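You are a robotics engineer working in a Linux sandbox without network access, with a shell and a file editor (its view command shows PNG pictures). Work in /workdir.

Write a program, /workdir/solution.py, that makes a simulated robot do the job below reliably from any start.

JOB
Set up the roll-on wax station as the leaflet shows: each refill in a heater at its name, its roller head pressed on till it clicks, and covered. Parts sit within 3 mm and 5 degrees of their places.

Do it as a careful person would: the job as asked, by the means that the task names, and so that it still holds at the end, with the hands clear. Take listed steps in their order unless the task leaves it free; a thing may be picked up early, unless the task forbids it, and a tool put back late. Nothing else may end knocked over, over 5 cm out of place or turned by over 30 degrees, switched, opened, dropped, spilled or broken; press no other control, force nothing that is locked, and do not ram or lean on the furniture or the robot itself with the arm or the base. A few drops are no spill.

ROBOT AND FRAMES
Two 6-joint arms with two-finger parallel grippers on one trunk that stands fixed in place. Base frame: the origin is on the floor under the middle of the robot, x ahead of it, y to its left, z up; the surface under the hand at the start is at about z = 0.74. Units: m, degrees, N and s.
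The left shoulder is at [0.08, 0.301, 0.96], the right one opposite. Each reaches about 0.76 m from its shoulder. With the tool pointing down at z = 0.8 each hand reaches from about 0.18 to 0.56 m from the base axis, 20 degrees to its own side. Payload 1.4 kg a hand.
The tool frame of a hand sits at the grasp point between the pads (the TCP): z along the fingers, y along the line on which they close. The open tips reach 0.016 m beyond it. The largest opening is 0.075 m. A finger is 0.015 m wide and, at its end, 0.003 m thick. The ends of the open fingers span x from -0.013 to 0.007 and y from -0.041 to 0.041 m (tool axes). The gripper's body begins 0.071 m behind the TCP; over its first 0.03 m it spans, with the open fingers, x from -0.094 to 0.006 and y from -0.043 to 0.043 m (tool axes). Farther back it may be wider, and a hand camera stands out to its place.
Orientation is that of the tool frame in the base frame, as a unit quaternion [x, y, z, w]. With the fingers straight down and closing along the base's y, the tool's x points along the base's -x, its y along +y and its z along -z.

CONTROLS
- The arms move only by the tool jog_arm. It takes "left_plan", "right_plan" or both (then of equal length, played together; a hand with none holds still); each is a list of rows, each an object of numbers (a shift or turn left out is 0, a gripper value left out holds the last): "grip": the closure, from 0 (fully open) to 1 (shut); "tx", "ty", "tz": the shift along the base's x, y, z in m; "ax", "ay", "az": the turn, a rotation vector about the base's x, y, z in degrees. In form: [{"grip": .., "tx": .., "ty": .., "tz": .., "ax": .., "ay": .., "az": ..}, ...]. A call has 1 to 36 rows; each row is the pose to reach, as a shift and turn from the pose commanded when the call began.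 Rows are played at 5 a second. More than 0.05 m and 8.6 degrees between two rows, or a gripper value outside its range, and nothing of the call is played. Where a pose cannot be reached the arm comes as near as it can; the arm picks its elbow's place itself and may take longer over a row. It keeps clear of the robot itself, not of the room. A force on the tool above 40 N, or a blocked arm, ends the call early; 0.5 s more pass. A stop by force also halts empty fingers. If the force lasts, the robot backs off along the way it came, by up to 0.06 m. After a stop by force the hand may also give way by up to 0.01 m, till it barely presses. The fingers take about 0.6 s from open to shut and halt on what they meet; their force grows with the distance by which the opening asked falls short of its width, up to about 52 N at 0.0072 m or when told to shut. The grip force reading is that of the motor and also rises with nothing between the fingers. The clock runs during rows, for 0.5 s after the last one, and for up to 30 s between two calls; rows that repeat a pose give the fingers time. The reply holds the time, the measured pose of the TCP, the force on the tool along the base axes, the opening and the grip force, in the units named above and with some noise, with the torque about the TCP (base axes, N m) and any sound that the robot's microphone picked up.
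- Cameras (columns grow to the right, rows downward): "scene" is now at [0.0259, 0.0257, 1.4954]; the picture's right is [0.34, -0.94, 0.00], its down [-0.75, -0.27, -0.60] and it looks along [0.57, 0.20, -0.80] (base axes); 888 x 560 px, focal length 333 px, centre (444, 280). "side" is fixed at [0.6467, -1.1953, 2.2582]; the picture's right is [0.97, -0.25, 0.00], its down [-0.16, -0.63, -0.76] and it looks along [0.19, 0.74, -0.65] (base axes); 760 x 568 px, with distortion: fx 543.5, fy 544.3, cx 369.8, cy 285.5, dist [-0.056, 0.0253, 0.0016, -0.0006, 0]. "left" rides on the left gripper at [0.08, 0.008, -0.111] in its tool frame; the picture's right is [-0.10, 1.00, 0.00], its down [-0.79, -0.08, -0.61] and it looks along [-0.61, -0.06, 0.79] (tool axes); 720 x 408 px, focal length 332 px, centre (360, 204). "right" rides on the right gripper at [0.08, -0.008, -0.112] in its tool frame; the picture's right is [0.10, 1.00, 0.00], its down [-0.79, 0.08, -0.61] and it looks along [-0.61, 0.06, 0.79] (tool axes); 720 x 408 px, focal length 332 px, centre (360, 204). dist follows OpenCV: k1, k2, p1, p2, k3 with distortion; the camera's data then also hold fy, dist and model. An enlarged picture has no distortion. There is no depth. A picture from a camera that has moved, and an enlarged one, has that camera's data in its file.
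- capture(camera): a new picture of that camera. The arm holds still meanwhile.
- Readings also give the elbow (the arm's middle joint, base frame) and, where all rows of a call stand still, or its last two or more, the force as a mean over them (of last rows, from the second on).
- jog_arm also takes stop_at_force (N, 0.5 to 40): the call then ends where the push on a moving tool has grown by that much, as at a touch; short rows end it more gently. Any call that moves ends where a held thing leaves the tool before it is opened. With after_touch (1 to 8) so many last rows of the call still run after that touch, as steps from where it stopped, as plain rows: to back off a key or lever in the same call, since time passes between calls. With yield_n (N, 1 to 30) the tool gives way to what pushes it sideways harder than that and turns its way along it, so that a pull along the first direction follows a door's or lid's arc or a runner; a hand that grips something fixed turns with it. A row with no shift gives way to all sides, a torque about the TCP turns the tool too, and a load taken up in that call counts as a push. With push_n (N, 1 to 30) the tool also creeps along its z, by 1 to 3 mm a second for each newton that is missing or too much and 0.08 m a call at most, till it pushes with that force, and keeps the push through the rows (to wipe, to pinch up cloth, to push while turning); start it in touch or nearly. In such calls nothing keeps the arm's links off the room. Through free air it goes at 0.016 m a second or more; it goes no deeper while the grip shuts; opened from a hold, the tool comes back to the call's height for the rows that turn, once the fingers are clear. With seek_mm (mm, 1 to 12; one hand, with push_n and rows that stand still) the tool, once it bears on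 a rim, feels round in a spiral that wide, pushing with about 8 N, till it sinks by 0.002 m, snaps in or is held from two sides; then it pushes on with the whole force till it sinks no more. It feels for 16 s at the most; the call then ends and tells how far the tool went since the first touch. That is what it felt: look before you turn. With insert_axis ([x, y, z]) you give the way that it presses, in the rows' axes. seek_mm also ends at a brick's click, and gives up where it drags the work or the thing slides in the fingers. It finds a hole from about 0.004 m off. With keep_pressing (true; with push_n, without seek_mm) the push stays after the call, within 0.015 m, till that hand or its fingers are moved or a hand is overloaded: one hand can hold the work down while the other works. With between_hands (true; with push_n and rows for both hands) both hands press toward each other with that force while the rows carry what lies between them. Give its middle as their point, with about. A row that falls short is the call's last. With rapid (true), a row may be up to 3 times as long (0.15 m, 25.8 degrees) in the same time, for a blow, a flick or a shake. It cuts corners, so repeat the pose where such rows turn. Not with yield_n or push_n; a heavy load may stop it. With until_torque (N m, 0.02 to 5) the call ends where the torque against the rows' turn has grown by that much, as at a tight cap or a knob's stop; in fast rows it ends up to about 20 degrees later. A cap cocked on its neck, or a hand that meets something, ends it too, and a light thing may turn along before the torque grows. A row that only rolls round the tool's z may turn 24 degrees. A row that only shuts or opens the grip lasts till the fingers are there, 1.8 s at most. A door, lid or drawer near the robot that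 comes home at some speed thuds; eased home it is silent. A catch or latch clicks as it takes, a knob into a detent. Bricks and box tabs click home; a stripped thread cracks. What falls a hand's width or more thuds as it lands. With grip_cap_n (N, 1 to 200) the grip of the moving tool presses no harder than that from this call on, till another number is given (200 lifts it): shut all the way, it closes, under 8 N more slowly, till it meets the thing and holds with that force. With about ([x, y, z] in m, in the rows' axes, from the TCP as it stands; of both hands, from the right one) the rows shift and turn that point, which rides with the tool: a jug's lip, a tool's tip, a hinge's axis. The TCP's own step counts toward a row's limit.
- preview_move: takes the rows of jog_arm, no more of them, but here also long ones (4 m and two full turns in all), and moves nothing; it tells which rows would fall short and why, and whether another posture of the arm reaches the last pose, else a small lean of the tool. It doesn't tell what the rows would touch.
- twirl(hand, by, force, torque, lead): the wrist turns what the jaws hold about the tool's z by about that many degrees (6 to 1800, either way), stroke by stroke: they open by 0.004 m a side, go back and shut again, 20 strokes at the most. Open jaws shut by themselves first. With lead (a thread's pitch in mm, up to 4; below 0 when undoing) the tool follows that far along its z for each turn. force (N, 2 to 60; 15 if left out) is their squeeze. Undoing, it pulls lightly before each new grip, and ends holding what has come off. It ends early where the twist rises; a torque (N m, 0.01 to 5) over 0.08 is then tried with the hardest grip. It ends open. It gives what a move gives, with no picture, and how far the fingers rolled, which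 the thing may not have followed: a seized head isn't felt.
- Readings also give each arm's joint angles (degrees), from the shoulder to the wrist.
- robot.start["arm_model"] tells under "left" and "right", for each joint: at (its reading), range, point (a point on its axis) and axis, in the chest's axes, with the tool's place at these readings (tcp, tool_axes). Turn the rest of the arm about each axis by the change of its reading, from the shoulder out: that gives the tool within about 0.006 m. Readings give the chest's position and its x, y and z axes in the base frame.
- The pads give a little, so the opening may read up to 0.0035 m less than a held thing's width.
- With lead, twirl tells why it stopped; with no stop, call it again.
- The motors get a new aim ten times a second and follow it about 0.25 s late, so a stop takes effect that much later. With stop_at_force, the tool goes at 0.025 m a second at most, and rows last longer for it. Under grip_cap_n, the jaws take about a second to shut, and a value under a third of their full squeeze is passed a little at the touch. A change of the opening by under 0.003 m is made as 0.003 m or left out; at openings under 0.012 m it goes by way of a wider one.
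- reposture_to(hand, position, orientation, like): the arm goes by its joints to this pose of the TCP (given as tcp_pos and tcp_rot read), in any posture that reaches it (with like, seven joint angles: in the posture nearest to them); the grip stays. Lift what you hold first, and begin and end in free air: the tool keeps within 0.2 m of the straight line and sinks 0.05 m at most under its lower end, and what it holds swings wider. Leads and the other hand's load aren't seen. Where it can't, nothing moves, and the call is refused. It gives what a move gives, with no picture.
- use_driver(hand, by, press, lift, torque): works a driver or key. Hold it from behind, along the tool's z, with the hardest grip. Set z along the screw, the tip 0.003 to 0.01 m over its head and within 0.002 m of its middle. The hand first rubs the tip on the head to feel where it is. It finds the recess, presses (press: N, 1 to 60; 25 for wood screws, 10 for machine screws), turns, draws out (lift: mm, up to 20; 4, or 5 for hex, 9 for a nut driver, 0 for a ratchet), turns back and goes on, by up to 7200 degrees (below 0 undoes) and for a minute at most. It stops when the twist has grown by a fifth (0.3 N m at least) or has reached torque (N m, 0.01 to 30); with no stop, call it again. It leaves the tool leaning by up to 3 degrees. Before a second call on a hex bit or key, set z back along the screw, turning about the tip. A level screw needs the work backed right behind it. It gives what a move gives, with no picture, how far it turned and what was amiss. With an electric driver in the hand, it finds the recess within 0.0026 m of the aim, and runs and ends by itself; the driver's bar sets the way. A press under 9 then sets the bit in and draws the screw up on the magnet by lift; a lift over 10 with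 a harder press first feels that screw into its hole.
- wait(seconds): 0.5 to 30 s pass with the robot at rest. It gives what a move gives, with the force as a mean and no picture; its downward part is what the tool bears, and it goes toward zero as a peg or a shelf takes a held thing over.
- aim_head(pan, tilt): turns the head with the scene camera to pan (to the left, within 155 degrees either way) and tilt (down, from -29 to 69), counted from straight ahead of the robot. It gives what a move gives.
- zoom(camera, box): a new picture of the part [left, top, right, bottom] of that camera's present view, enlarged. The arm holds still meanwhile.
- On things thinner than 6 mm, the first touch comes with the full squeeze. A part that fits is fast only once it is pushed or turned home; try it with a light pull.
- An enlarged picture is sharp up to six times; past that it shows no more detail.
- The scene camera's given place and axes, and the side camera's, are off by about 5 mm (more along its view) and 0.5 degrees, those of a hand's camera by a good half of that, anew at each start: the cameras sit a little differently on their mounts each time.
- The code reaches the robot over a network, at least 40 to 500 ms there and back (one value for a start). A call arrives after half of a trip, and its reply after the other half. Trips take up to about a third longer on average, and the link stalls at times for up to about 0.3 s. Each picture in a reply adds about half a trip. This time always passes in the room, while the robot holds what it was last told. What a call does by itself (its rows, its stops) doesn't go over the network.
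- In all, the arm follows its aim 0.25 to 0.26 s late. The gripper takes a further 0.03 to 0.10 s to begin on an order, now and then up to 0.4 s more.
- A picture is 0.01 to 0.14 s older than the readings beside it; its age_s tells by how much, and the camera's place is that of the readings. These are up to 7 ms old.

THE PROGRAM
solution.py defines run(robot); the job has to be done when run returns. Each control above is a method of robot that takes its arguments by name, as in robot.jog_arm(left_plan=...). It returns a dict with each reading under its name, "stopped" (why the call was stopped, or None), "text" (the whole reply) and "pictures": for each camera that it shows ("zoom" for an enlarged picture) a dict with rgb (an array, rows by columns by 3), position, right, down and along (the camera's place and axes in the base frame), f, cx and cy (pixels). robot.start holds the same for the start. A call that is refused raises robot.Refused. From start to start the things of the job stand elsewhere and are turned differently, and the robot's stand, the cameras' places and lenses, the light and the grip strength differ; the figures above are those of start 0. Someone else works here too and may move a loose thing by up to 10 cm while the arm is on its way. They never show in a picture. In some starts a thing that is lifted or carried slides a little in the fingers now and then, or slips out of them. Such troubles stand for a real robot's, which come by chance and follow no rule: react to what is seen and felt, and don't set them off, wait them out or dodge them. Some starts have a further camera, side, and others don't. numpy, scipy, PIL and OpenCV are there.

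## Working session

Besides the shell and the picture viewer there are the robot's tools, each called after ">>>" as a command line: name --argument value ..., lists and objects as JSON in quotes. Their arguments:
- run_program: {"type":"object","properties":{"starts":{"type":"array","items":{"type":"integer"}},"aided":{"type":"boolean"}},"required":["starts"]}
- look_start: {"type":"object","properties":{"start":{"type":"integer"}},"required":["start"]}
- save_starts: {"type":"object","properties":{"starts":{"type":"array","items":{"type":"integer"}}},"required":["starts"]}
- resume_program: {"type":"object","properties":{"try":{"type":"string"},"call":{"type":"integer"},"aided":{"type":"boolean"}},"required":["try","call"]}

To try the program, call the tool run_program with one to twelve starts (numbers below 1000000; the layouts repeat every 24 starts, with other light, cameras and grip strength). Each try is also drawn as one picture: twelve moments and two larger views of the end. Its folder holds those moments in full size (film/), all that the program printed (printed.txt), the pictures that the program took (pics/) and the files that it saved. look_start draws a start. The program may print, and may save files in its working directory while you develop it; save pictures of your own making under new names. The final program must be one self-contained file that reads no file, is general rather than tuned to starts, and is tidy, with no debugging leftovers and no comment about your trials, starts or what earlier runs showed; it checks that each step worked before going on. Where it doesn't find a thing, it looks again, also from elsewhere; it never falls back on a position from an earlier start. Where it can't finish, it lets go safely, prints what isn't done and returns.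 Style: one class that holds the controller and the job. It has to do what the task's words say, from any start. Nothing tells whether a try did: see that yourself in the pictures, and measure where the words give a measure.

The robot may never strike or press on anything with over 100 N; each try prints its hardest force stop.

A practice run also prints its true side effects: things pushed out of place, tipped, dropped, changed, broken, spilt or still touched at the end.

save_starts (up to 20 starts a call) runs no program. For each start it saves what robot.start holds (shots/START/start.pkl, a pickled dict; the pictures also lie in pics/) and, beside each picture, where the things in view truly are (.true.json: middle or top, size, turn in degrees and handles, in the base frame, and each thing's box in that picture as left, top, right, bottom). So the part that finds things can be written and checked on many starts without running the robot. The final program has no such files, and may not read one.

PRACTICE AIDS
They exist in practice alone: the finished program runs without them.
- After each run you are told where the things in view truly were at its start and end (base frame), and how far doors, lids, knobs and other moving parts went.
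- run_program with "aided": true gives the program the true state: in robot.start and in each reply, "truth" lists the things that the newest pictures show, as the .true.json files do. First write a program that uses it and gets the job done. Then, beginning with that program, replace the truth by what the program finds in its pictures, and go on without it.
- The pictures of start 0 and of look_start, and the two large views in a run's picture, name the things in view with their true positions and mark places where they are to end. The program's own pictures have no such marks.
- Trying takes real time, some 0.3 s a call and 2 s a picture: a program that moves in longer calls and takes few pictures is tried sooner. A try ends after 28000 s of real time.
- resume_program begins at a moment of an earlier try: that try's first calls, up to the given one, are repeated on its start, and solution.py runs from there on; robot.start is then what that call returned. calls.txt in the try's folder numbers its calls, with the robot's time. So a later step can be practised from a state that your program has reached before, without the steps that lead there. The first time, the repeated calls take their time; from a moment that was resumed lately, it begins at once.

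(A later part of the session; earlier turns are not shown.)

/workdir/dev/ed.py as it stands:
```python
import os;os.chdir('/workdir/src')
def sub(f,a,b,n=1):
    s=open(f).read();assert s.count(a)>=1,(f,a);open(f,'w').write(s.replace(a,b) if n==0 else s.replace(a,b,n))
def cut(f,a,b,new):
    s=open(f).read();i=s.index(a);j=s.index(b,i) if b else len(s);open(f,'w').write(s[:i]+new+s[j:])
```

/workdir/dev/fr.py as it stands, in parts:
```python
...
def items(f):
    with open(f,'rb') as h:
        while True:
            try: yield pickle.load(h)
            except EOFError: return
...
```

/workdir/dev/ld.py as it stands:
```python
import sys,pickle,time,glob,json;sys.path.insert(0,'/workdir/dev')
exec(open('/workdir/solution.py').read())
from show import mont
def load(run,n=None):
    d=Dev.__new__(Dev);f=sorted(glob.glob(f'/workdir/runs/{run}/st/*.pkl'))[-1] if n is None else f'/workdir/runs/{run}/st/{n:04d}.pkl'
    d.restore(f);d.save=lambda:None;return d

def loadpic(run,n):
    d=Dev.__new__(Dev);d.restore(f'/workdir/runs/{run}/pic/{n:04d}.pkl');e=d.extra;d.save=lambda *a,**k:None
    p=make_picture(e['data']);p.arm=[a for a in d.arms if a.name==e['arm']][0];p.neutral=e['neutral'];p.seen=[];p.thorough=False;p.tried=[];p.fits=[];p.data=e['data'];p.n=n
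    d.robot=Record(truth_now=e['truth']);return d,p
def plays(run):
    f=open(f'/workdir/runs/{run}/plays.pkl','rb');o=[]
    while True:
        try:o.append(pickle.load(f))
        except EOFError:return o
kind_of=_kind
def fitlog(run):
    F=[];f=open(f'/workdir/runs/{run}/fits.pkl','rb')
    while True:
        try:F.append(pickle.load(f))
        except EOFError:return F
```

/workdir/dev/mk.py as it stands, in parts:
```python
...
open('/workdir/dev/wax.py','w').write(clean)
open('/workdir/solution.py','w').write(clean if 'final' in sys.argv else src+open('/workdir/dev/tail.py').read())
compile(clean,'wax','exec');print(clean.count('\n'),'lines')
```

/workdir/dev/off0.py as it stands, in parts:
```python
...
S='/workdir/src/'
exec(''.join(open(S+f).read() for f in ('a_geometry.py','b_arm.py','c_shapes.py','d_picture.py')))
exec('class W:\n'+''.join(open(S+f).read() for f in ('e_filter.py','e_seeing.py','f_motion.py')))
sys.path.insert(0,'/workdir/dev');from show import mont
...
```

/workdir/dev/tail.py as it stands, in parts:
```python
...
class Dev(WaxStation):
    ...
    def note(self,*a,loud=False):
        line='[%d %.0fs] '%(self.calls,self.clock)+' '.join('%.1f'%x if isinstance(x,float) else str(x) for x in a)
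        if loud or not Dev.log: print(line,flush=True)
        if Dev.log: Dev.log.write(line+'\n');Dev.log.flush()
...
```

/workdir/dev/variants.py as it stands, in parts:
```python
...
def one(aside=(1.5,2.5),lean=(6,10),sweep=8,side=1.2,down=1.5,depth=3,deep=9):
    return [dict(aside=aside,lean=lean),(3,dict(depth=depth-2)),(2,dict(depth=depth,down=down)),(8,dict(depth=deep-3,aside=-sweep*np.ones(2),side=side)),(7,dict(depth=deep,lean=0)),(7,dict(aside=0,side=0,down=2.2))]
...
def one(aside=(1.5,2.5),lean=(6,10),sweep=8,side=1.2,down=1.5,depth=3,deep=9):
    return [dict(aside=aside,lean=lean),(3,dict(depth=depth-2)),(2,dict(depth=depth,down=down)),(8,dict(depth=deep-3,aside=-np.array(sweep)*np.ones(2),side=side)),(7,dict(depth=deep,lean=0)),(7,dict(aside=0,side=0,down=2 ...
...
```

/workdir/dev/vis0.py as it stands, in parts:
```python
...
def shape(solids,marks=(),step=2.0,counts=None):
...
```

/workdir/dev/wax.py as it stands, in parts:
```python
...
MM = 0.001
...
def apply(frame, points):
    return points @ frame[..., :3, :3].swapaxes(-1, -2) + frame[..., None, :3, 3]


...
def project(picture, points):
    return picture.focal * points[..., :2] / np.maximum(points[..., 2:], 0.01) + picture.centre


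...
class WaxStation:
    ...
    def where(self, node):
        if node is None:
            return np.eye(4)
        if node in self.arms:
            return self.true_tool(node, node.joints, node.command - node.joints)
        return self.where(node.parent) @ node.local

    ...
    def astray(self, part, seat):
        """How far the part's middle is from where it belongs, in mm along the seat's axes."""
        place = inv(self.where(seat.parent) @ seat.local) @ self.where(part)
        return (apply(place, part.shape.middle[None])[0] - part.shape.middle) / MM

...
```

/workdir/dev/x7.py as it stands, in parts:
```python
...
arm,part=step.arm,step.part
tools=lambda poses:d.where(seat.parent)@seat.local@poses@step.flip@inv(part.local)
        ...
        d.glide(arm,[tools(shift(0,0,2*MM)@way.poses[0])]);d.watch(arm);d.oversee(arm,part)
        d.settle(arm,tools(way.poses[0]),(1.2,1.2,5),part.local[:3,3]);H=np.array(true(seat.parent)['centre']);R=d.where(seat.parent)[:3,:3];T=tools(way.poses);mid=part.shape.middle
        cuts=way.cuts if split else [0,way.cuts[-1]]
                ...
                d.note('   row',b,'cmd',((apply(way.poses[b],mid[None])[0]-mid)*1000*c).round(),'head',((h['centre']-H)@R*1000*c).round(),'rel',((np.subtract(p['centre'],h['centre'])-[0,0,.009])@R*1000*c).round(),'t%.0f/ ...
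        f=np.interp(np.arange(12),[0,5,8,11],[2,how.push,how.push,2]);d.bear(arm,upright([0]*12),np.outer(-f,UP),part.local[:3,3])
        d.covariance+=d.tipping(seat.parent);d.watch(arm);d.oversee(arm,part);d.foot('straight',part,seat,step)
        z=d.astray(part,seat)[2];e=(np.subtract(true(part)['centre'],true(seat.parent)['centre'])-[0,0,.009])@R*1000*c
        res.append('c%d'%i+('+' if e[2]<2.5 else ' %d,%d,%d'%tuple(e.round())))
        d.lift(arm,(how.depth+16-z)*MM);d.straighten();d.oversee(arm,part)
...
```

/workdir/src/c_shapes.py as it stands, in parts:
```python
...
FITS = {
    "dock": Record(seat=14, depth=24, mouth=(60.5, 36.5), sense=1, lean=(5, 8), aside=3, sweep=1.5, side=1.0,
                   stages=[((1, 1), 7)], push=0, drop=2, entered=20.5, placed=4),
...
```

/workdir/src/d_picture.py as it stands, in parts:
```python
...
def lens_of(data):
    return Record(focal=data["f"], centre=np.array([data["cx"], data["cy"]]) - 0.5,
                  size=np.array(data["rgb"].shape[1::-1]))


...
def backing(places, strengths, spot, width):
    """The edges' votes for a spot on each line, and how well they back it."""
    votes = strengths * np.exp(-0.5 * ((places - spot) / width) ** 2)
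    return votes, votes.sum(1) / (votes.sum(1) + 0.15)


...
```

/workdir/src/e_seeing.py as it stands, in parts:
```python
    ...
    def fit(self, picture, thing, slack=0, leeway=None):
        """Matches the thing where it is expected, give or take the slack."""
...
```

>>> resume_program --try "034_start49" --call 646 --aided true

```text
start 49: the program ran to its end; ended at 1926 s after 149 calls; force stops 0; side effects: none; picture: runs/039_start49/film.png
truly, at the start (base frame, m): wax heater dock middle [0.543, -0.067, 0.759], turned -1.0 degrees; heater sleeve middle [0.465, 0.336, 0.798], turned -57.0 degrees; honey wax refill middle [0.573, -0.293, 0.807], turned -77.0 degrees; roller cover middle [0.407, 0.356, 0.757], turned 77.0 degrees; heater sleeve middle [0.51, 0.22, 0.798], turned 14.0 degrees; rose wax refill middle [0.549, -0.369, 0.807], turned 121.0 degrees; roller cover middle [0.418, 0.238, 0.76], turned 80.0 degrees; heater sleeve middle [0.691, 0.293, 0.769], turned 101.0 degrees; aloe wax refill middle [0.553, -0.456, 0.807], turned -101.0 degrees; roller cover middle [0.415, 0.117, 0.76], turned -29.0 degrees; wide roller head middle [0.442, -0.473, 0.759], turned 30.0 degrees; medium roller head middle [0.455, -0.328, 0.759], turned 51.0 degrees; narrow roller head middle [0.403, -0.41, 0.753], turned -38.0 degrees; left wax station board middle [0.516, 0.211, 0.744], turned -89.0 degrees; right wax station board middle [0.539, -0.388, 0.748], turned -77.0 degrees
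truly, at the end (base frame, m): wax heater dock middle [0.543, -0.067, 0.759], turned -1.0 degrees; heater sleeve middle [0.627, -0.062, 0.804], turned -1.0 degrees; honey wax refill middle [0.458, -0.06, 0.825], turned 0.0 degrees; roller cover middle [0.544, -0.062, 0.902], turned -1.0 degrees; heater sleeve middle [0.543, -0.061, 0.804], turned -1.0 degrees; rose wax refill middle [0.544, -0.061, 0.825], turned 179.0 degrees; roller cover middle [0.458, -0.06, 0.902], turned 180.0 degrees; heater sleeve middle [0.458, -0.06, 0.804], turned 0.0 degrees; aloe wax refill middle [0.627, -0.062, 0.825], turned -1.0 degrees; roller cover middle [0.626, -0.062, 0.902], turned 0.0 degrees; wide roller head middle [0.458, -0.06, 0.893], turned 180.0 degrees; medium roller head middle [0.544, -0.061, 0.893], turned 179.0 degrees; narrow roller head middle [0.627, -0.062, 0.893], turned 0.0 degrees; right wax station board middle [0.539, -0.388, 0.748], turned -77.0 degrees; left wax station board middle [0.516, 0.211, 0.744], turned -89.0 degrees
truly, parts that move: nail bar stool seat turns from 0 (shut) to 360 (open) degrees: 0 at the start, 0 to 0 on the way, 0 at the end
[697 1733s] TROUBLE the cover does not go in
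[697 1733s] SETBACK the cover does not go in
[795 1926s] end [4, 4, 4] cpu 40.0
```

```bash
cd /workdir && grep -v "      pic\|hover\|ready\|blind" runs/039_start49/log.txt | cut -c1-150; grep -v "adopt?\|      pic" runs/034_start81/log.txt | grep -B22 -A3 "does not go in" | cut -c1-200 | head -40
```

```text
[646 1643s] plan cover [ 43. -24.  74.] up 1.0 right FINAL cost 0.9 w25 tilt pick 31 put 30
[649 1650s] anchored [ 0.   0.1 -0.   0.1  0.1 -0. ] clock: 1650.5
left_tcp_pos: [0.2964, 0.4358, 1.0404]
left_tc
[651 1654s] reconsider cover 0.74/1.00 m26 > 0.74/1.00 m26 c0.45 dz1.00
[658 1664s] grasp [-1.3  0.9 -0. ] [-0.   0.4  0.1] 24.5
[671 1688s]    straight [ 0.   2.6 18.9] [-1.4 -0.4  0. ] lag [ 0.1  1.3  1.2 -1.1  0.4 -0.3] T[0.544, -0.061, 0.92] y0 t180
[681 1708s]    straight [ 1.1 -4.4 18.8] [-1.6 -0.5 -0.2] lag [-0.2  1.7  0.2  0.1 -0.1 -0.1] T[0.542, -0.056, 0.92] y-1 t180
[695 1731s]    straight [-3.5  0.9 18.8] [-0.8  0.  -0.2] lag [-0.2  1.5  0.2  1.   1.1 -0.2] T[0.548, -0.061, 0.92] y0 t180
[697 1733s] TROUBLE the cover does not go in
[697 1733s] SETBACK the cover does not go in
[698 1735s] plan cover [55. -6. 98.] up -1.0 right stage [44. 12. 77.] cost 5.6 w25 tilt pick 33 put 35
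[708 1762s] adopt? cover [44. 12. 76.] 0.82 1.00 c0.62 up-1.0 m59
[708 1762s] plan cover [41. 36. 75.] up 1.0 left FINAL cost 1.8 w25 tilt pick 37 put 45
[710 1769s] reconsider cover 0.87/1.00 m43 > 0.88/1.00 m43 c0.56 dz1.00
[717 1779s] grasp [ 3.   0.3 -0.1] [0.3 0.1 0.4] 24.7
[730 1805s]    straight [-0.6  0.6  0.7] [-0.   0.5 -0.6] lag [-0.1 -0.3  0.6  0.7 -0.1 -0. ] T[0.544, -0.062, 0.902] y-1 t0
[733 1809s]    sits? [-0.5  0.4  0.9] [0.4 0.3] T[0.544, -0.062, 0.902] y-1 t0
[733 1809s] plan cover [44. 12. 77.] up -1.0 left stage [44. 27. 76.] cost 3.8 w49 tilt pick 51 put -40
[735 1819s] reconsider cover 0.77/1.00 m49 > 0.79/1.00 m36 c0.45 dz-1.00
[744 1830s] grasp [-1.2 -1.3 -1.3] [ 0.1 -0.3  0.6] 48.7
[756 1854s] adopt? cover [44. 28. 76.] 0.98 1.00 c0.60 up-0.0 m49
[756 1854s] plan cover [44. 27. 76.] up 0.0 left FINAL cost 1.7 w49 tilt pick -44 put 45
[758 1863s] reconsider cover 0.93/1.00 m55 > 0.89/1.00 m49 c0.46 dz-0.08
[767 1874s] grasp [-1.8  1.5  2.8] [-0.3 -0.1  0.3] 48.8
[781 1899s]    straight [ 0.8 -0.2  0.6] [-0.8  0.2 -0.3] lag [ 0.1  0.1 -0.4  0.8  0.2  0.1] T[0.458, -0.06, 0.902] y180 t0
[784 1903s]    sits? [ 0.4 -0.3  0.4] [0.7 1. ] T[0.458, -0.06, 0.902] y180 t0
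[795 1926s] end [4, 4, 4] cpu 40.0
[114 278s]    hover [16.3 -6.4 38.4] [-1.9 -1.4  0.2] lag [ 0.  -1.9 -1.1 -0.7  0.4 -0.1] T[0.521, -0.027, 0.842] y9 t2
[121 287s]    ready [0.9 0.  0.  inf] [-5.  -7.9] [ 7.6 -0.3 32.5] [ 7.2 -5.8 -0.4] lag [-0.1 -1.4  0.3 -1.1  0.4  0.4] T[0.534, -0.021, 0.834] y9 t10
[122 294s]    blind [-2.6  2.8 24.3] [ 0.4  0.6 -0.3] lag [-0.1  2.1  1.   1.3 -0.9  0.4] T[0.536, -0.028, 0.827] y9 t2
[124 294s]    straight [ 2.8 -0.2 24. ] [ 0.1 -1.7 -0.4] lag [-0.2  2.2  0.7  1.5 -0.8  0.5] T[0.536, -0.028, 0.827] y9 t2
[133 305s]    ready [0.3 1.5 0.  inf] [ 5.  -7.9] [ 0.1 -1.5 34.5] [7.5 4.1 0.4] lag [ 0.1  0.7 -1.2 -0.   0.   0.2] T[0.533, -0.02, 0.838] y10 t8
[134 312s]    blind [1.3 2.6 5.9] [ 0.5 -0.2  0.3] lag [-0.1  1.3 -1.4  3.  -0.6 -0.2] T[0.536, -0.028, 0.808] y9 t0
[136 312s]    straight [ 1.5 -0.1  5.2] [ 0.3 -0.2  0.2] lag [-0.1  1.3 -1.3  3.  -0.4 -0. ] T[0.536, -0.028, 0.808] y9 t0
[137 314s]    down [2.4 1.8 1.1] [-0.2  0.2 -0.1] lag [ 0.3  1.   0.5 -0.6  0.  -0.5] T[0.536, -0.028, 0.804] y9 t0
[140 318s]    sits? [ 0.6 -0.5  0.5] [0.  0.1] T[0.536, -0.028, 0.804] y9 t0
[140 318s] plan sleeve [58. 41. 75.] up 1.0 left FINAL cost 0.7 w59 tilt pick 20 put 20
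[142 326s] reconsider sleeve 0.96/0.96 m141 > 0.96/0.97 m142 c0.64 dz1.00
[149 337s] grasp [-2.9  1.2 -1.5] [-0.  -0.4 -0.2] 58.8
[154 344s]    hover [10.2 -4.5 45.3] [-1.6 -1.6 -0.1] lag [-0.2 -2.2  0.3 -0.9 -0.3 -0.4] T[0.444, -0.041, 0.848] y-171 t2
[161 354s]    ready [0.3 0.1 0.  inf] [ 5.  -7.9] [-2.2 -1.7 33.9] [7.1 4.8 0.4] lag [-0.2 -1.7 -0.6 -0.9  0.   0.4] T[0.451, -0.034, 0.837] y-170 t8
[162 360s]    blind [ 1.2 -4.  23.9] [-0.4 -0.   0.1] lag [-0.   2.5  0.2 -0.7  0.3 -0.3] T[0.451, -0.037, 0.828] y-171 t1
[164 360s]    straight [ 1.7 -6.2 24.6] [-0.5 -0.2  0.3] lag [-0.1  2.5  0.4 -0.9  0.4 -0.2] T[0.451, -0.037, 0.828] y-171 t1
[173 371s]    ready [0.2 0.1 1.5 inf] [-5.  -7.9] [ 2.8  0.  36.9] [ 7.5 -5.1 -0.2] lag [ 0.1 -1.1 -0.7  0.2 -0.8 -0.3] T[0.453, -0.036, 0.84] y-172 t9
[174 377s]    blind [ 2.4  0.4 24.2] [ 0.8 -0.6  0.3] lag [-0.4  2.6  0.4  0.9  0.7  0.1] T[0.45, -0.041, 0.828] y-171 t1
[176 377s]    straight [ 3.  -0.8 24.3] [ 0.7 -0.9  0.3] lag [-0.4  2.5  0.7  0.6  0.8  0.2] T[0.45, -0.041, 0.828] y-171 t1
[185 390s]    ready [0.2 1.6 1.5 inf] [5.  7.9] [ 4.7 -9.3 28. ] [-9.5  3.7 -0.7] lag [ 0.4 -1.  -2.8  1.5 -0.2 -0.4] T[0.444, -0.043, 0.832] y-172 t10
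[186 396s]    blind [ 9.1  6.3 24.6] [ 1.1 -0.7 -0.7] lag [ 0.9  2.9  0.5  1.1  1.8 -0.6] T[0.446, -0.048, 0.828] y-172 t1
[188 396s]    straight [ 8.8  6.  24.7] [ 1.3 -1.  -0.7] lag [ 0.8  2.6  1.   0.7  1.9 -0.6] T[0.446, -0.048, 0.828] y-172 t1
[190 399s] TROUBLE the sleeve does not go in
[190 399s] SETBACK the sleeve does not go in
[191 402s] plan sleeve [43. -4. 83.] up 1.0 left stage [41.  7. 74.] cost 1.8 w59 tilt pick 19 put 20
[200 427s] plan sleeve [41.  7. 74.] up 1.0 left FINAL cost 0.3 w35 tilt pick 15 put 15
[202 439s] reconsider sleeve 0.92/0.99 m92 > 0.87/0.94 m77 c0.60 dz1.00
```

```bash
cd /workdir && python3 - <<'E'
s=open('dev/x7.py').read()
s=s.replace("        f=np.interp","        if how.push: f=np.interp")
s=s.replace("        res.append('c%d'%i+('+' if e[2]<2.5","        if not how.push: e=d.astray(part,seat)*c\n        res.append('c%d'%i+('+' if e[2]<how.entered")
s=s.replace("part.local[:3,3]);H=","part.local[:3,3]);d.note('  miss',(inv(tools(way.poses[0])@part.local)@d.where(part))[:3,3]/MM);H=")
open('dev/x7.py','w').write(s)
E
cat >> dev/variants.py <<'E'
def sl(aside=3,sweep=1.5,side=1,lean=(5,8),**k): return one(aside=(aside,aside),lean=lean,sweep=sweep,side=side,deep=7,**k)
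VARIANTS=[('base',sl(),12,False),('a5s3f1.5',sl(5,3,1.5),12,False),('a5s4f2',sl(5,4,2,lean=(6,10)),12,False),('a5s1.5',sl(5),9,False)]
E
echo "/workdir/runs/034_start81/st/0140.pkl /workdir/dev/x7.py" > dev/resume.txt; cat src/b_arm.py
```

```text
# The arm, in the frame of its shoulder. With all six joints at zero the tool points down.

AXES = (2, 1, 1, 1, 0, 2)
LINKS = shift(*np.transpose([(0, 0, 0), (0.02, 0, 0), (0, 0, 0.264), (0.245, 0, 0.06), (0, 0, -0.074), (0, 0, 0)]))
DOWN = turn(1, np.pi)
TOOL = shift(-0.044, 0, -0.1663) @ DOWN
LOWEST, HIGHEST = radians([(-140, -88, -88, -178, -76, -118), (140, 118, 85, -2, 76, 118)])
MASSES = ((1, (0, 0, 0.13), 0.9), (2, (0.12, 0, 0.04), 1.0), (3, (0, 0, -0.04), 0.45), (4, (0, 0, -0.01), 0.4),
          (5, (0, 0, -0.08), 0.75))
FRICTION = radians([0.33, 1.0, 0.5, 0.5, 0.4, 0.4])
STIFFNESS = np.array([80.0, 80.0, 80.0, 10.0, 10.0, 10.0])
WRIST_TORQUE = 3.0
OPENING = 0.075
PADS = shift(MM, 0, 0.009)
FINGERTIP = np.array([1.2, 0, 14.3]) * MM

# Where the arm truly is differs from its readings by joint offsets, sag under its load, backlash, a remainder in
# the joints and a drift of the hand that both fade as it moves on, and the seat of the shoulder: means and deviations.
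ARM_ERROR = np.r_[np.zeros(6), radians([0, 0.03, 0, 0.5, 0.5, 0]), radians([-0.17, 0, 0, -0.03, -0.03, -0.08]),
                  np.zeros(15)]
ARM_DOUBT = np.r_[radians([0.8, 0.8, 0.8, 2.8, 2.2, 2.2]), radians([0, 0.025, 0.08, 0.35, 0.35, 0]),
                  radians([0.06, 0.05, 0.04, 0.06, 0.06, 0.05]), radians([0.06, 0.06, 0.09, 0.14, 0.14, 0.14]),
                  np.full(3, 0.3 * MM), 0.012, 0.005, 0.005, radians([0.3, 0.8, 0.3])]
REMAINDER, DRIFT = slice(18, 27), slice(24, 27)
FADING = radians(np.repeat([15, 50], [6, 3]))


def frames(joints):
    """The frames of the six links and of the tool."""
    out = [np.eye(4)]
    for j, axis in enumerate(AXES):
        out.append(out[-1] @ LINKS[j] @ turn(axis, joints[..., j]))
    return out[1:] + [out[-1] @ TOOL]


def forward(joints):
    return frames(joints)[-1]


def inverse(tool):
    """The joint angles for a tool pose, and their distance from the limits (negative: out of reach)."""
    wrist = tool @ inv(TOOL)
    x, y, z = np.moveaxis(wrist[..., :3, 3], -1, 0)
    swing = np.arctan2(y, x)
    local = turn(2, -swing) @ wrist
    pitch = np.arctan2(local[..., 0, 2], local[..., 2, 2])
    side = -np.arcsin(np.clip(local[..., 1, 2], -1, 1))
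    roll = np.arctan2(local[..., 1, 0], local[..., 1, 1])
    out, up = np.hypot(x, y) - 0.02 + 0.074 * np.sin(pitch), z + 0.074 * np.cos(pitch)
    upper, fore = 0.264, np.hypot(0.245, 0.06)
    bend = np.arccos(np.clip((out ** 2 + up ** 2 - upper ** 2 - fore ** 2) / (2 * upper * fore), -1, 1))
    shoulder = np.arctan2(out, up) - np.arctan2(fore * np.sin(bend), upper + fore * np.cos(bend))
    elbow = bend - np.arctan2(0.245, 0.06)
    joints = np.stack([swing, shoulder, elbow, pitch - shoulder - elbow, side, roll], -1)
    return joints, np.minimum(np.minimum(joints - LOWEST, HIGHEST - joints).min(-1), bend / 2 - 0.1)


def torques(links, point, force):
    """What a force at a point asks of each joint."""
    return np.stack([(link[..., :3, axis] * np.cross(point - link[..., :3, 3], force)).sum(-1)
                     for link, axis in zip(links, AXES)], -1)


def strength(joints, point, direction):
    """How hard the wrist can press a point of the tool in this direction."""
    links = frames(joints)
    return WRIST_TORQUE / abs(torques(links, links[-1][..., :3, :] @ np.r_[point, 1], direction)[..., 3:]).max(-1)


def deviation(joints, lag, error):
    """How far the links stand from where the motors read them, when these lag so far behind their commands."""
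    links = frames(joints)
    weight = sum(torques(links, links[j][..., :3, :] @ np.r_[place, 1], -9.8 * mass * UP) * (np.arange(6) <= j)
                 for j, place, mass in MASSES)
    load = weight - STIFFNESS * (lag - np.clip(lag, -1.5 * FRICTION, 1.5 * FRICTION))
    backlash = np.clip(lag / FRICTION, -1, 1)
    return error[..., :6] + error[..., 6:12] * load + error[..., 12:18] * backlash + error[..., 18:24]


@lru_cache(64)
def hand_balls(opening):
    """Balls (x, y, z, radius) in the tool frame that cover the fingers, the gripper and the camera."""
    profile = ((16, -1, 3, 2), (8, -8, 4, 2), (0, -15, 5, 3), (-10, -25, 8, 3), (-21, -36, 11, 4), (-33, -48, 17, 4),
               (-44, -63, 22, 4), (-53, -92, 26, 5))
    balls = [(x, side * (opening / MM / 2 + y), z, 0) for z, edge, thickness, count in profile
             for x in np.linspace(edge, 7, count) for y in (0, thickness) for side in (1, -1)]
    balls += [(x, y, -74, 15) for x in (-81, -56, -31, -5) for y in (-32, 0, 32)]
    balls += [(-78, 0, -92, 20)] + [(-44, 0, z, 31) for z in (-105, -135, -165)]
    balls += [(x, 0, -112, 11) for x in (-5, 15, 35, 55)] + [(85, y, -121, 18) for y in (-8, 8)]
    return np.array(balls) * MM


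def arm_balls(links):
    """Centres and radii of balls that cover the upper arm, the forearm and the wrist."""
    spec = ([(1, (0, 0, z), 0.042) for z in (0.06, 0.13, 0.2, 0.264)]
            + [(2, (x, 0, 0.06), 0.036) for x in (0.05, 0.1, 0.15, 0.2, 0.245)]
            + [(3, (x, 0, -0.074), 0.034) for x in (0.035, 0.07)] + [(3, (0.03, 0, -0.03), 0.034)])
    centres = np.stack([links[j][..., :3, :] @ np.r_[place, 1] for j, place, _ in spec], -2)
    return centres, np.array([radius for _, _, radius in spec])
```

>>> resume_program --try "034_start81" --call 140 --aided true

```text
start 81: the program ran to its end; ended at 358 s after 23 calls; force stops 0; side effects: wax heater0 is still touched; picture: runs/040_start81/film.png
truly, at the start (base frame, m): wax heater dock middle [0.536, -0.023, 0.759], turned -171.0 degrees; heater sleeve middle [0.603, 0.405, 0.798], turned -87.0 degrees; honey wax refill middle [0.605, -0.179, 0.807], turned -94.0 degrees; roller cover middle [0.469, 0.456, 0.758], turned -147.0 degrees; heater sleeve middle [0.548, 0.323, 0.798], turned -68.0 degrees; rose wax refill middle [0.555, -0.254, 0.807], turned -6.0 degrees; roller cover middle [0.461, 0.358, 0.76], turned 5.0 degrees; heater sleeve middle [0.456, 0.204, 0.798], turned -94.0 degrees; aloe wax refill middle [0.623, -0.369, 0.807], turned 83.0 degrees; roller cover middle [0.538, 0.244, 0.76], turned -10.0 degrees; wide roller head middle [0.458, -0.346, 0.759], turned -161.0 degrees; medium roller head middle [0.437, -0.181, 0.759], turned -74.0 degrees; narrow roller head middle [0.396, -0.277, 0.751], turned 109.0 degrees; right wax station board middle [0.544, -0.26, 0.748], turned -94.0 degrees; left wax station board middle [0.553, 0.317, 0.744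], turned -87.0 degrees
truly, at the end (base frame, m): wax heater dock middle [0.536, -0.022, 0.759], turned -171.0 degrees; heater sleeve middle [0.453, -0.042, 0.81], turned -171.0 degrees; honey wax refill middle [0.605, -0.179, 0.807], turned -94.0 degrees; roller cover middle [0.469, 0.456, 0.758], turned -147.0 degrees; heater sleeve middle [0.536, -0.028, 0.804], turned 9.0 degrees; rose wax refill middle [0.555, -0.254, 0.807], turned -6.0 degrees; roller cover middle [0.461, 0.358, 0.76], turned 5.0 degrees; heater sleeve middle [0.62, -0.015, 0.804], turned 9.0 degrees; aloe wax refill middle [0.623, -0.369, 0.807], turned 83.0 degrees; roller cover middle [0.538, 0.244, 0.76], turned -10.0 degrees; wide roller head middle [0.458, -0.346, 0.759], turned -161.0 degrees; medium roller head middle [0.437, -0.181, 0.759], turned -74.0 degrees; narrow roller head middle [0.396, -0.277, 0.751], turned 109.0 degrees; right wax station board middle [0.544, -0.26, 0.748], turned -94.0 degrees; gift goods board middle [0.492, -0.27, 0.578], turned -90.0 degrees; wax station leaflet middle [0.83, 0.021, 0.873], turned -84.0 degrees
[163 358s] st):
  File "solution.py", line 2123, in <lambda>
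    if len(how)>1: d.run=lambda:exec(open(how[1]).read(),dict(globals(),d=d))
                                ~~~~^^^^^^^^^^^^^^^^^^^^^^^^^^^^^^^^^^^^^^^^^
  File "<string>", line 38, in <module>
  File "solution.py", line 835, in tipping
    while part.kind != "sleeve":
          ^^^^^^^^^
AttributeError: 'NoneType' object has no attribute 'kind'

[163 358s] end [1, 1, 0] cpu 5.6
```

```bash
cd /workdir && sed -i 's/d.covariance+=d.tipping(seat.parent);/d.covariance+=d.tipping(seat.parent) if seat.parent.parent else 0;/' dev/x7.py
```

```text
(no output)
```

>>> resume_program --try "034_start81" --call 140 --aided true

```text
start 81: the program ran to its end; ended at 858 s after 360 calls; force stops 0; side effects: wax heater0 is still touched; picture: runs/041_start81/film.png
truly, at the start (base frame, m): wax heater dock middle [0.536, -0.023, 0.759], turned -171.0 degrees; heater sleeve middle [0.603, 0.405, 0.798], turned -87.0 degrees; honey wax refill middle [0.605, -0.179, 0.807], turned -94.0 degrees; roller cover middle [0.469, 0.456, 0.758], turned -147.0 degrees; heater sleeve middle [0.548, 0.323, 0.798], turned -68.0 degrees; rose wax refill middle [0.555, -0.254, 0.807], turned -6.0 degrees; roller cover middle [0.461, 0.358, 0.76], turned 5.0 degrees; heater sleeve middle [0.456, 0.204, 0.798], turned -94.0 degrees; aloe wax refill middle [0.623, -0.369, 0.807], turned 83.0 degrees; roller cover middle [0.538, 0.244, 0.76], turned -10.0 degrees; wide roller head middle [0.458, -0.346, 0.759], turned -161.0 degrees; medium roller head middle [0.437, -0.181, 0.759], turned -74.0 degrees; narrow roller head middle [0.396, -0.277, 0.751], turned 109.0 degrees; right wax station board middle [0.544, -0.26, 0.748], turned -94.0 degrees; left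 wax station board middle [0.553, 0.317, 0.744], turned -87.0 degrees
truly, at the end (base frame, m): wax heater dock middle [0.536, -0.022, 0.759], turned -171.0 degrees; heater sleeve middle [0.454, -0.045, 0.841], turned -171.0 degrees; honey wax refill middle [0.605, -0.179, 0.807], turned -94.0 degrees; roller cover middle [0.469, 0.456, 0.758], turned -147.0 degrees; heater sleeve middle [0.536, -0.028, 0.804], turned 9.0 degrees; rose wax refill middle [0.555, -0.254, 0.807], turned -6.0 degrees; roller cover middle [0.461, 0.358, 0.76], turned 5.0 degrees; heater sleeve middle [0.62, -0.015, 0.804], turned 9.0 degrees; aloe wax refill middle [0.623, -0.369, 0.807], turned 83.0 degrees; roller cover middle [0.538, 0.244, 0.76], turned -10.0 degrees; wide roller head middle [0.458, -0.346, 0.759], turned -161.0 degrees; medium roller head middle [0.437, -0.181, 0.759], turned -74.0 degrees; narrow roller head middle [0.396, -0.277, 0.751], turned 109.0 degrees; right wax station board middle [0.544, -0.26, 0.748], turned -94.0 degrees; wax station leaflet middle [0.83, 0.021, 0.873], turned -84.0 degrees; gift goods board middle [0.492, -0.27, 0.578], turned -90.0 degrees
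[291 543s] base ['c2+', 'c1 -3,2,24', 'c0 8,3,25', 'c2+', 'c1 -2,2,24', 'c0 7,2,25', 'c2+', 'c1 -3,2,24', 'c0+', 'c2+', 'c1 -2,1,24', 'c0 7,5,25'] dock [0.536, -0.022, 0.759]
[427 743s] a5s3f1.5 ['c2+', 'c1+', 'c0+', 'c2+', 'c1+', 'c2+', 'c2+', 'c1+', 'c2+', 'c2+', 'c1+', 'c2+'] dock [0.536, -0.022, 0.759]
[500 857s] a5s4f2 ['c2+', 'c1+', 'c2+', 'c2+', 'c1+', 'c1+', 'c1+', 'noroom'] dock [0.536, -0.022, 0.759]
[500 857s] a5s1.5 ['noroom'] dock [0.536, -0.022, 0.759]
[500 857s] end [1, 1, 0] cpu 82.3
```

```bash
cd /workdir/src && python3 - <<'E'
exec(open('../dev/ed.py').read())
sub('c_shapes.py','lean=(5, 8), aside=3, sweep=1.5, side=1.0,','lean=(5, 8), aside=5, sweep=3, side=1.5,')
E
cd ..; cat dev/mk.py src/a_geometry.py; python3 dev/mk.py final; awk 'length>120{print FILENAME": "FNR": "$0}' solution.py; python3 -m pyflakes solution.py 2>&1 | head; python3 -m pycodestyle --version; python3 - <<'E'
import re,collections
s=open('/workdir/solution.py').read();c=collections.Counter(re.findall(r'[A-Za-z_]\w*',re.sub(r'""".*?"""|#.*?\n',' ',s,flags=re.S)))
print([k for k,v in c.items() if v==1])
E
```

```text
import glob,sys,re
src=''.join(open(f).read() for f in sorted(glob.glob('/workdir/src/*.py')))
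clean=''.join(l for l in src.splitlines(True) if not l.rstrip().endswith('#D'))
open('/workdir/dev/wax.py','w').write(clean)
open('/workdir/solution.py','w').write(clean if 'final' in sys.argv else src+open('/workdir/dev/tail.py').read())
compile(clean,'wax','exec');print(clean.count('\n'),'lines')
"""Sets up the roll-on wax station in the leaflet's order: sleeves, refills, roller heads, covers.

The hand cameras match edge models of the parts. A Kalman filter turns the matches into the places of
the parts and into corrections for the soft arms. Lengths are in metres, model drawings in millimetres.
"""
from contextlib import suppress
from functools import lru_cache
from types import SimpleNamespace as Record

import cv2
import numpy as np
from numpy import radians
from numpy.linalg import inv, norm
from scipy.spatial import ConvexHull
from scipy.spatial.transform import Rotation

MM = 0.001
TABLE = 0.74
UP = np.array([0.0, 0.0, 1.0])
MOST_STEPS, MOST_SETBACKS = 70, 7
AWKWARD = 6
FIRM_PUSH = 28
ASTRIDE = 0.006


# Rigid motions as 4 x 4 matrices; leading array dimensions broadcast.

def pose(rotation=np.eye(3), place=(0, 0, 0)):
    rotation, place = np.asarray(rotation), np.asarray(place, float)
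    out = np.zeros(np.broadcast_shapes(rotation.shape[:-2], place.shape[:-1]) + (4, 4))
    out[..., :3, :3], out[..., :3, 3], out[..., 3, 3] = rotation, place, 1
    return out


def shift(x, y, z):
    return pose(place=np.stack(np.broadcast_arrays(x, y, z), -1))


def turn(axis, angle):
    angle = np.asarray(angle, float)
    out = np.zeros(angle.shape + (4, 4))
    i, j = (axis + 1) % 3, (axis + 2) % 3
    out[..., 3, 3] = out[..., axis, axis] = 1
    out[..., i, i] = out[..., j, j] = np.cos(angle)
    out[..., j, i], out[..., i, j] = np.sin(angle), -np.sin(angle)
    return out


def twist(motion):
    """The pose of a shift and a rotation vector."""
    motion = np.asarray(motion, float)
    rotation = Rotation.from_rotvec(motion[..., 3:].reshape(-1, 3)).as_matrix()
    return pose(rotation.reshape(motion.shape[:-1] + (3, 3)), motion[..., :3])


def untwist(frame):
    vector = Rotation.from_matrix(frame[..., :3, :3].reshape(-1, 3, 3)).as_rotvec()
    return np.concatenate([frame[..., :3, 3], vector.reshape(frame.shape[:-2] + (3,))], -1)


def offset(frame, origin):
    """The shift and the turn, in base axes, that lead from origin to frame."""
    rotation = frame[..., :3, :3] @ origin[..., :3, :3].swapaxes(-1, -2)
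    return untwist(pose(rotation, frame[..., :3, 3] - origin[..., :3, 3]))


def between(start, end, share):
    motion = twist(np.asarray(share)[..., None] * offset(end, start))
    return pose(motion[..., :3, :3] @ start[:3, :3], start[:3, 3] + motion[..., :3, 3])


def adjoint(frame):
    rotation = frame[:3, :3]
    return np.block([[rotation, np.cross(frame[:3, 3], rotation.T).T], [np.zeros((3, 3)), rotation]])


def apply(frame, points):
    return points @ frame[..., :3, :3].swapaxes(-1, -2) + frame[..., None, :3, 3]


def unit(vectors):
    return vectors / (norm(vectors, axis=-1, keepdims=True) + 1e-12)


def spread(length, angle):
    """Covariance of a pose from its standard deviations in mm and degrees."""
    return np.diag(np.r_[np.ones(3) * length * MM, np.ones(3) * radians(angle)] ** 2)


1993 lines
solution.py: 487:     return Record(tone=cv2.GaussianBlur(np.log(data["rgb"].astype("f4") + 25) @ mix, (0, 0), 0.7), **vars(lens_of(data)))
solution.py: 595:     fit = Record(view=view, doubt=inv(information), support=support.mean() / shape.clarity, merit=(support - 0.45).sum(),
solution.py: 926:             if fit.shown > (0.25 if thing.parent in self.arms else 0.3 + 0.1 * large) and (fit.support < 0.88 or fit.surprise > 4):
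python3.13: No module named pyflakes
['contextlib', 'functools', 'types', 'SimpleNamespace', 'transform', 'broadcast_shapes', 'from_rotvec', 'as_rotvec', 'block', 'keepdims', 'arcsin', 'equations', 'indexing', 'ij', 'sort', 'extend', 'items', 'negative', 'svd', 'cx', 'cy', 'log', 'vars', 'prod', 'remap', 'INTER_LINEAR', 'random', 'default_rng', 'cholesky', 'take_along_axis', 'convexHull', 'i4', 'fillConvexPoly', 'morphologyEx', 'MORPH_OPEN', 'align_vectors', 'warpPerspective', 'lib', 'stride_tricks', 'sliding_window_view', 'Exception', '__init__', 'pad', 'zeros_like', 'ix_', 'capture', 'del', 'INTER_NEAREST', 'gradient', 'fx', 'fy', 'borderType', 'BORDER_CONSTANT', 'circle', 'lies', 'otherwise', 'than', 'seemed', 'remove', 'yield', 'getattr', 'Refused', 'refused', 'str', 'heard', 'snap', 'click', 'from_quat', '_tcp_rot', 'tx', 'ty', 'tz', 'ax', 'ay', 'az', 'jog_arm', '_plan', 'of', 'text', 'slipped', 'reposture_to', 'like', 'orientation', 'as_quat', 'ndindex', 'cumsum', 'argsort', 'cumprod', 'initial', 'isfinite', 'brings', 'slid', 'did', 'on', 'go', 'gets', 'setdefault', 'sit', 'set', 'too', 'many', 'went', 'wrong', 'Stopped', 'since', 'Not', 'join']
python3.13: No module named pycodestyle
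```

```bash
cd /workdir && cat > /tmp/t.py <<'E'
exec(open('/workdir/dev/ld.py').read())
tiles=[]
for r in sorted(glob.glob('/workdir/runs/03[2-4]*_start*/pic')):
    run=r.split('/')[3];F=fitlog(run)
    e=[e for e in F if any(f[0]=='dock' for f in e['fits'])][0];f=[f for f in e['fits'] if f[0]=='dock'][0]
    d,p=loadpic(run,e['n']);g=np.stack(np.meshgrid(np.linspace(-135,135,540),np.linspace(52,-52,208),[38]),-1)[:,:,0]*MM
    tiles.append(cv2.remap(p.data['rgb'],project(p,apply(f[1],g)).astype('f4'),None,cv2.INTER_CUBIC))
tiles=tiles[:12]
cv2.imwrite('/tmp/m.png',np.vstack([np.hstack(tiles[i:i+3]) for i in range(0,12,3)])[...,::-1])
E
python3 dev/mk.py; OMP_NUM_THREADS=1 python3 /tmp/t.py
```

```text
1993 lines
```

View /tmp/m.png

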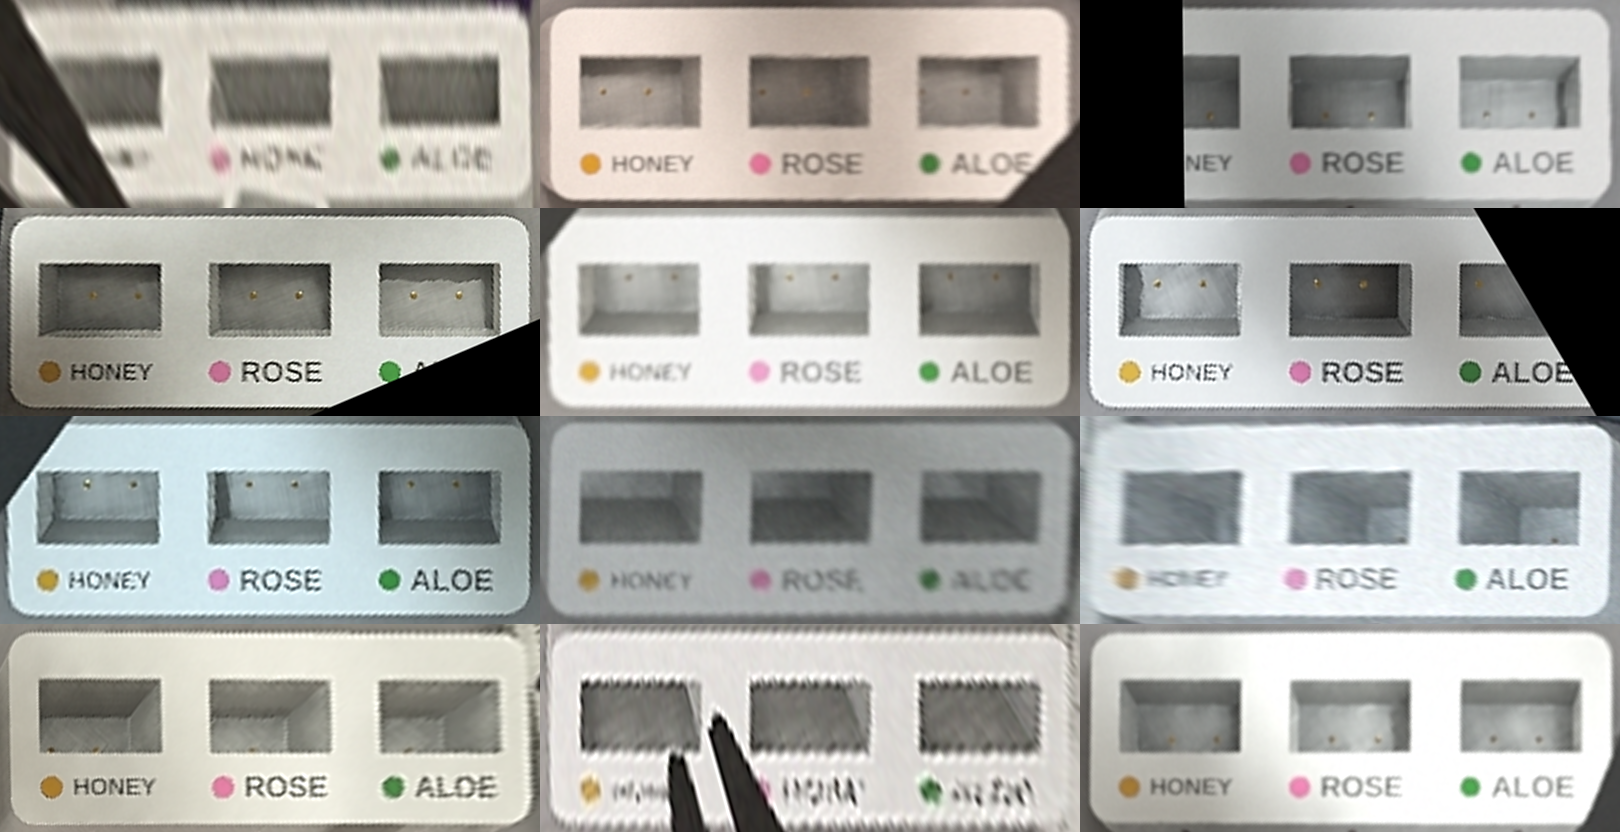

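```bash
cd /workdir/src && python3 - <<'E'
exec(open('../dev/ed.py').read())
sub('d_picture.py','''    return Record(tone=cv2.GaussianBlur(np.log(data["rgb"].astype("f4") + 25) @ mix, (0, 0), 0.7), **vars(lens_of(data)))''','''    tone = np.log(data["rgb"].astype("f4") + 25) @ mix
    return Record(tone=cv2.GaussianBlur(tone, (0, 0), 0.7), **vars(lens_of(data)))''')
sub('d_picture.py','''    fit = Record(view=view, doubt=inv(information), support=support.mean() / shape.clarity, merit=(support - 0.45).sum(),
                 shown=len(index) / len(every), surprise=np.sqrt(astray @ prior @ astray), astray=astray,
                 contrast=support.mean() - np.mean([backing(*around, side * 5 * width, width)[1] for side in (1, -1)]))
    fit.pixels, fit.each = pixels, support  #D
    return fit
''','''    beside = np.mean([backing(*around, side * 5 * width, width)[1] for side in (1, -1)])
    return Record(view=view, doubt=inv(information), surprise=np.sqrt(astray @ prior @ astray),
                  pixels=pixels, each=support,  #D
                  support=support.mean() / shape.clarity, shown=len(index) / len(every),
                  contrast=support.mean() - beside, merit=(support - 0.45).sum())
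''')
sub('e_seeing.py','''            if fit.shown > (0.25 if thing.parent in self.arms else 0.3 + 0.1 * large) and (fit.support < 0.88 or fit.surprise > 4):''','''            in_view = fit.shown > (0.25 if thing.parent in self.arms else 0.3 + 0.1 * large)
            if in_view and (fit.support < 0.88 or fit.surprise > 4):''')
open('i_insert.py','a').write('\n')
sub('a_geometry.py','''MOST_STEPS, MOST_SETBACKS = 70, 7
AWKWARD = 6
FIRM_PUSH = 28
ASTRIDE = 0.006
''','''MOST_STEPS = 70     # for the whole job
MOST_SETBACKS = 7   # for one part
AWKWARD = 6         # the cost of a grasp from which a skewed pinch is worth a thought
FIRM_PUSH = 28      # N, the hardest push on a roller head
ASTRIDE = 0.006     # the opening with which the fingertips press on a roller
''')
E
cd ..; grep -n "\.astray\b" src/*.py | grep -v "self.astray"; python3 dev/mk.py; cat > dev/drops.py <<'E'
{76:[('rose',(0.02,-0.08,20),'dock')],72:[('cover',(-0.03,0.06,-15),'dock')],74:[('cover',0.3,'insert')],75:[('cover',0.15,'insert')]}
E
```

```text
1997 lines
```

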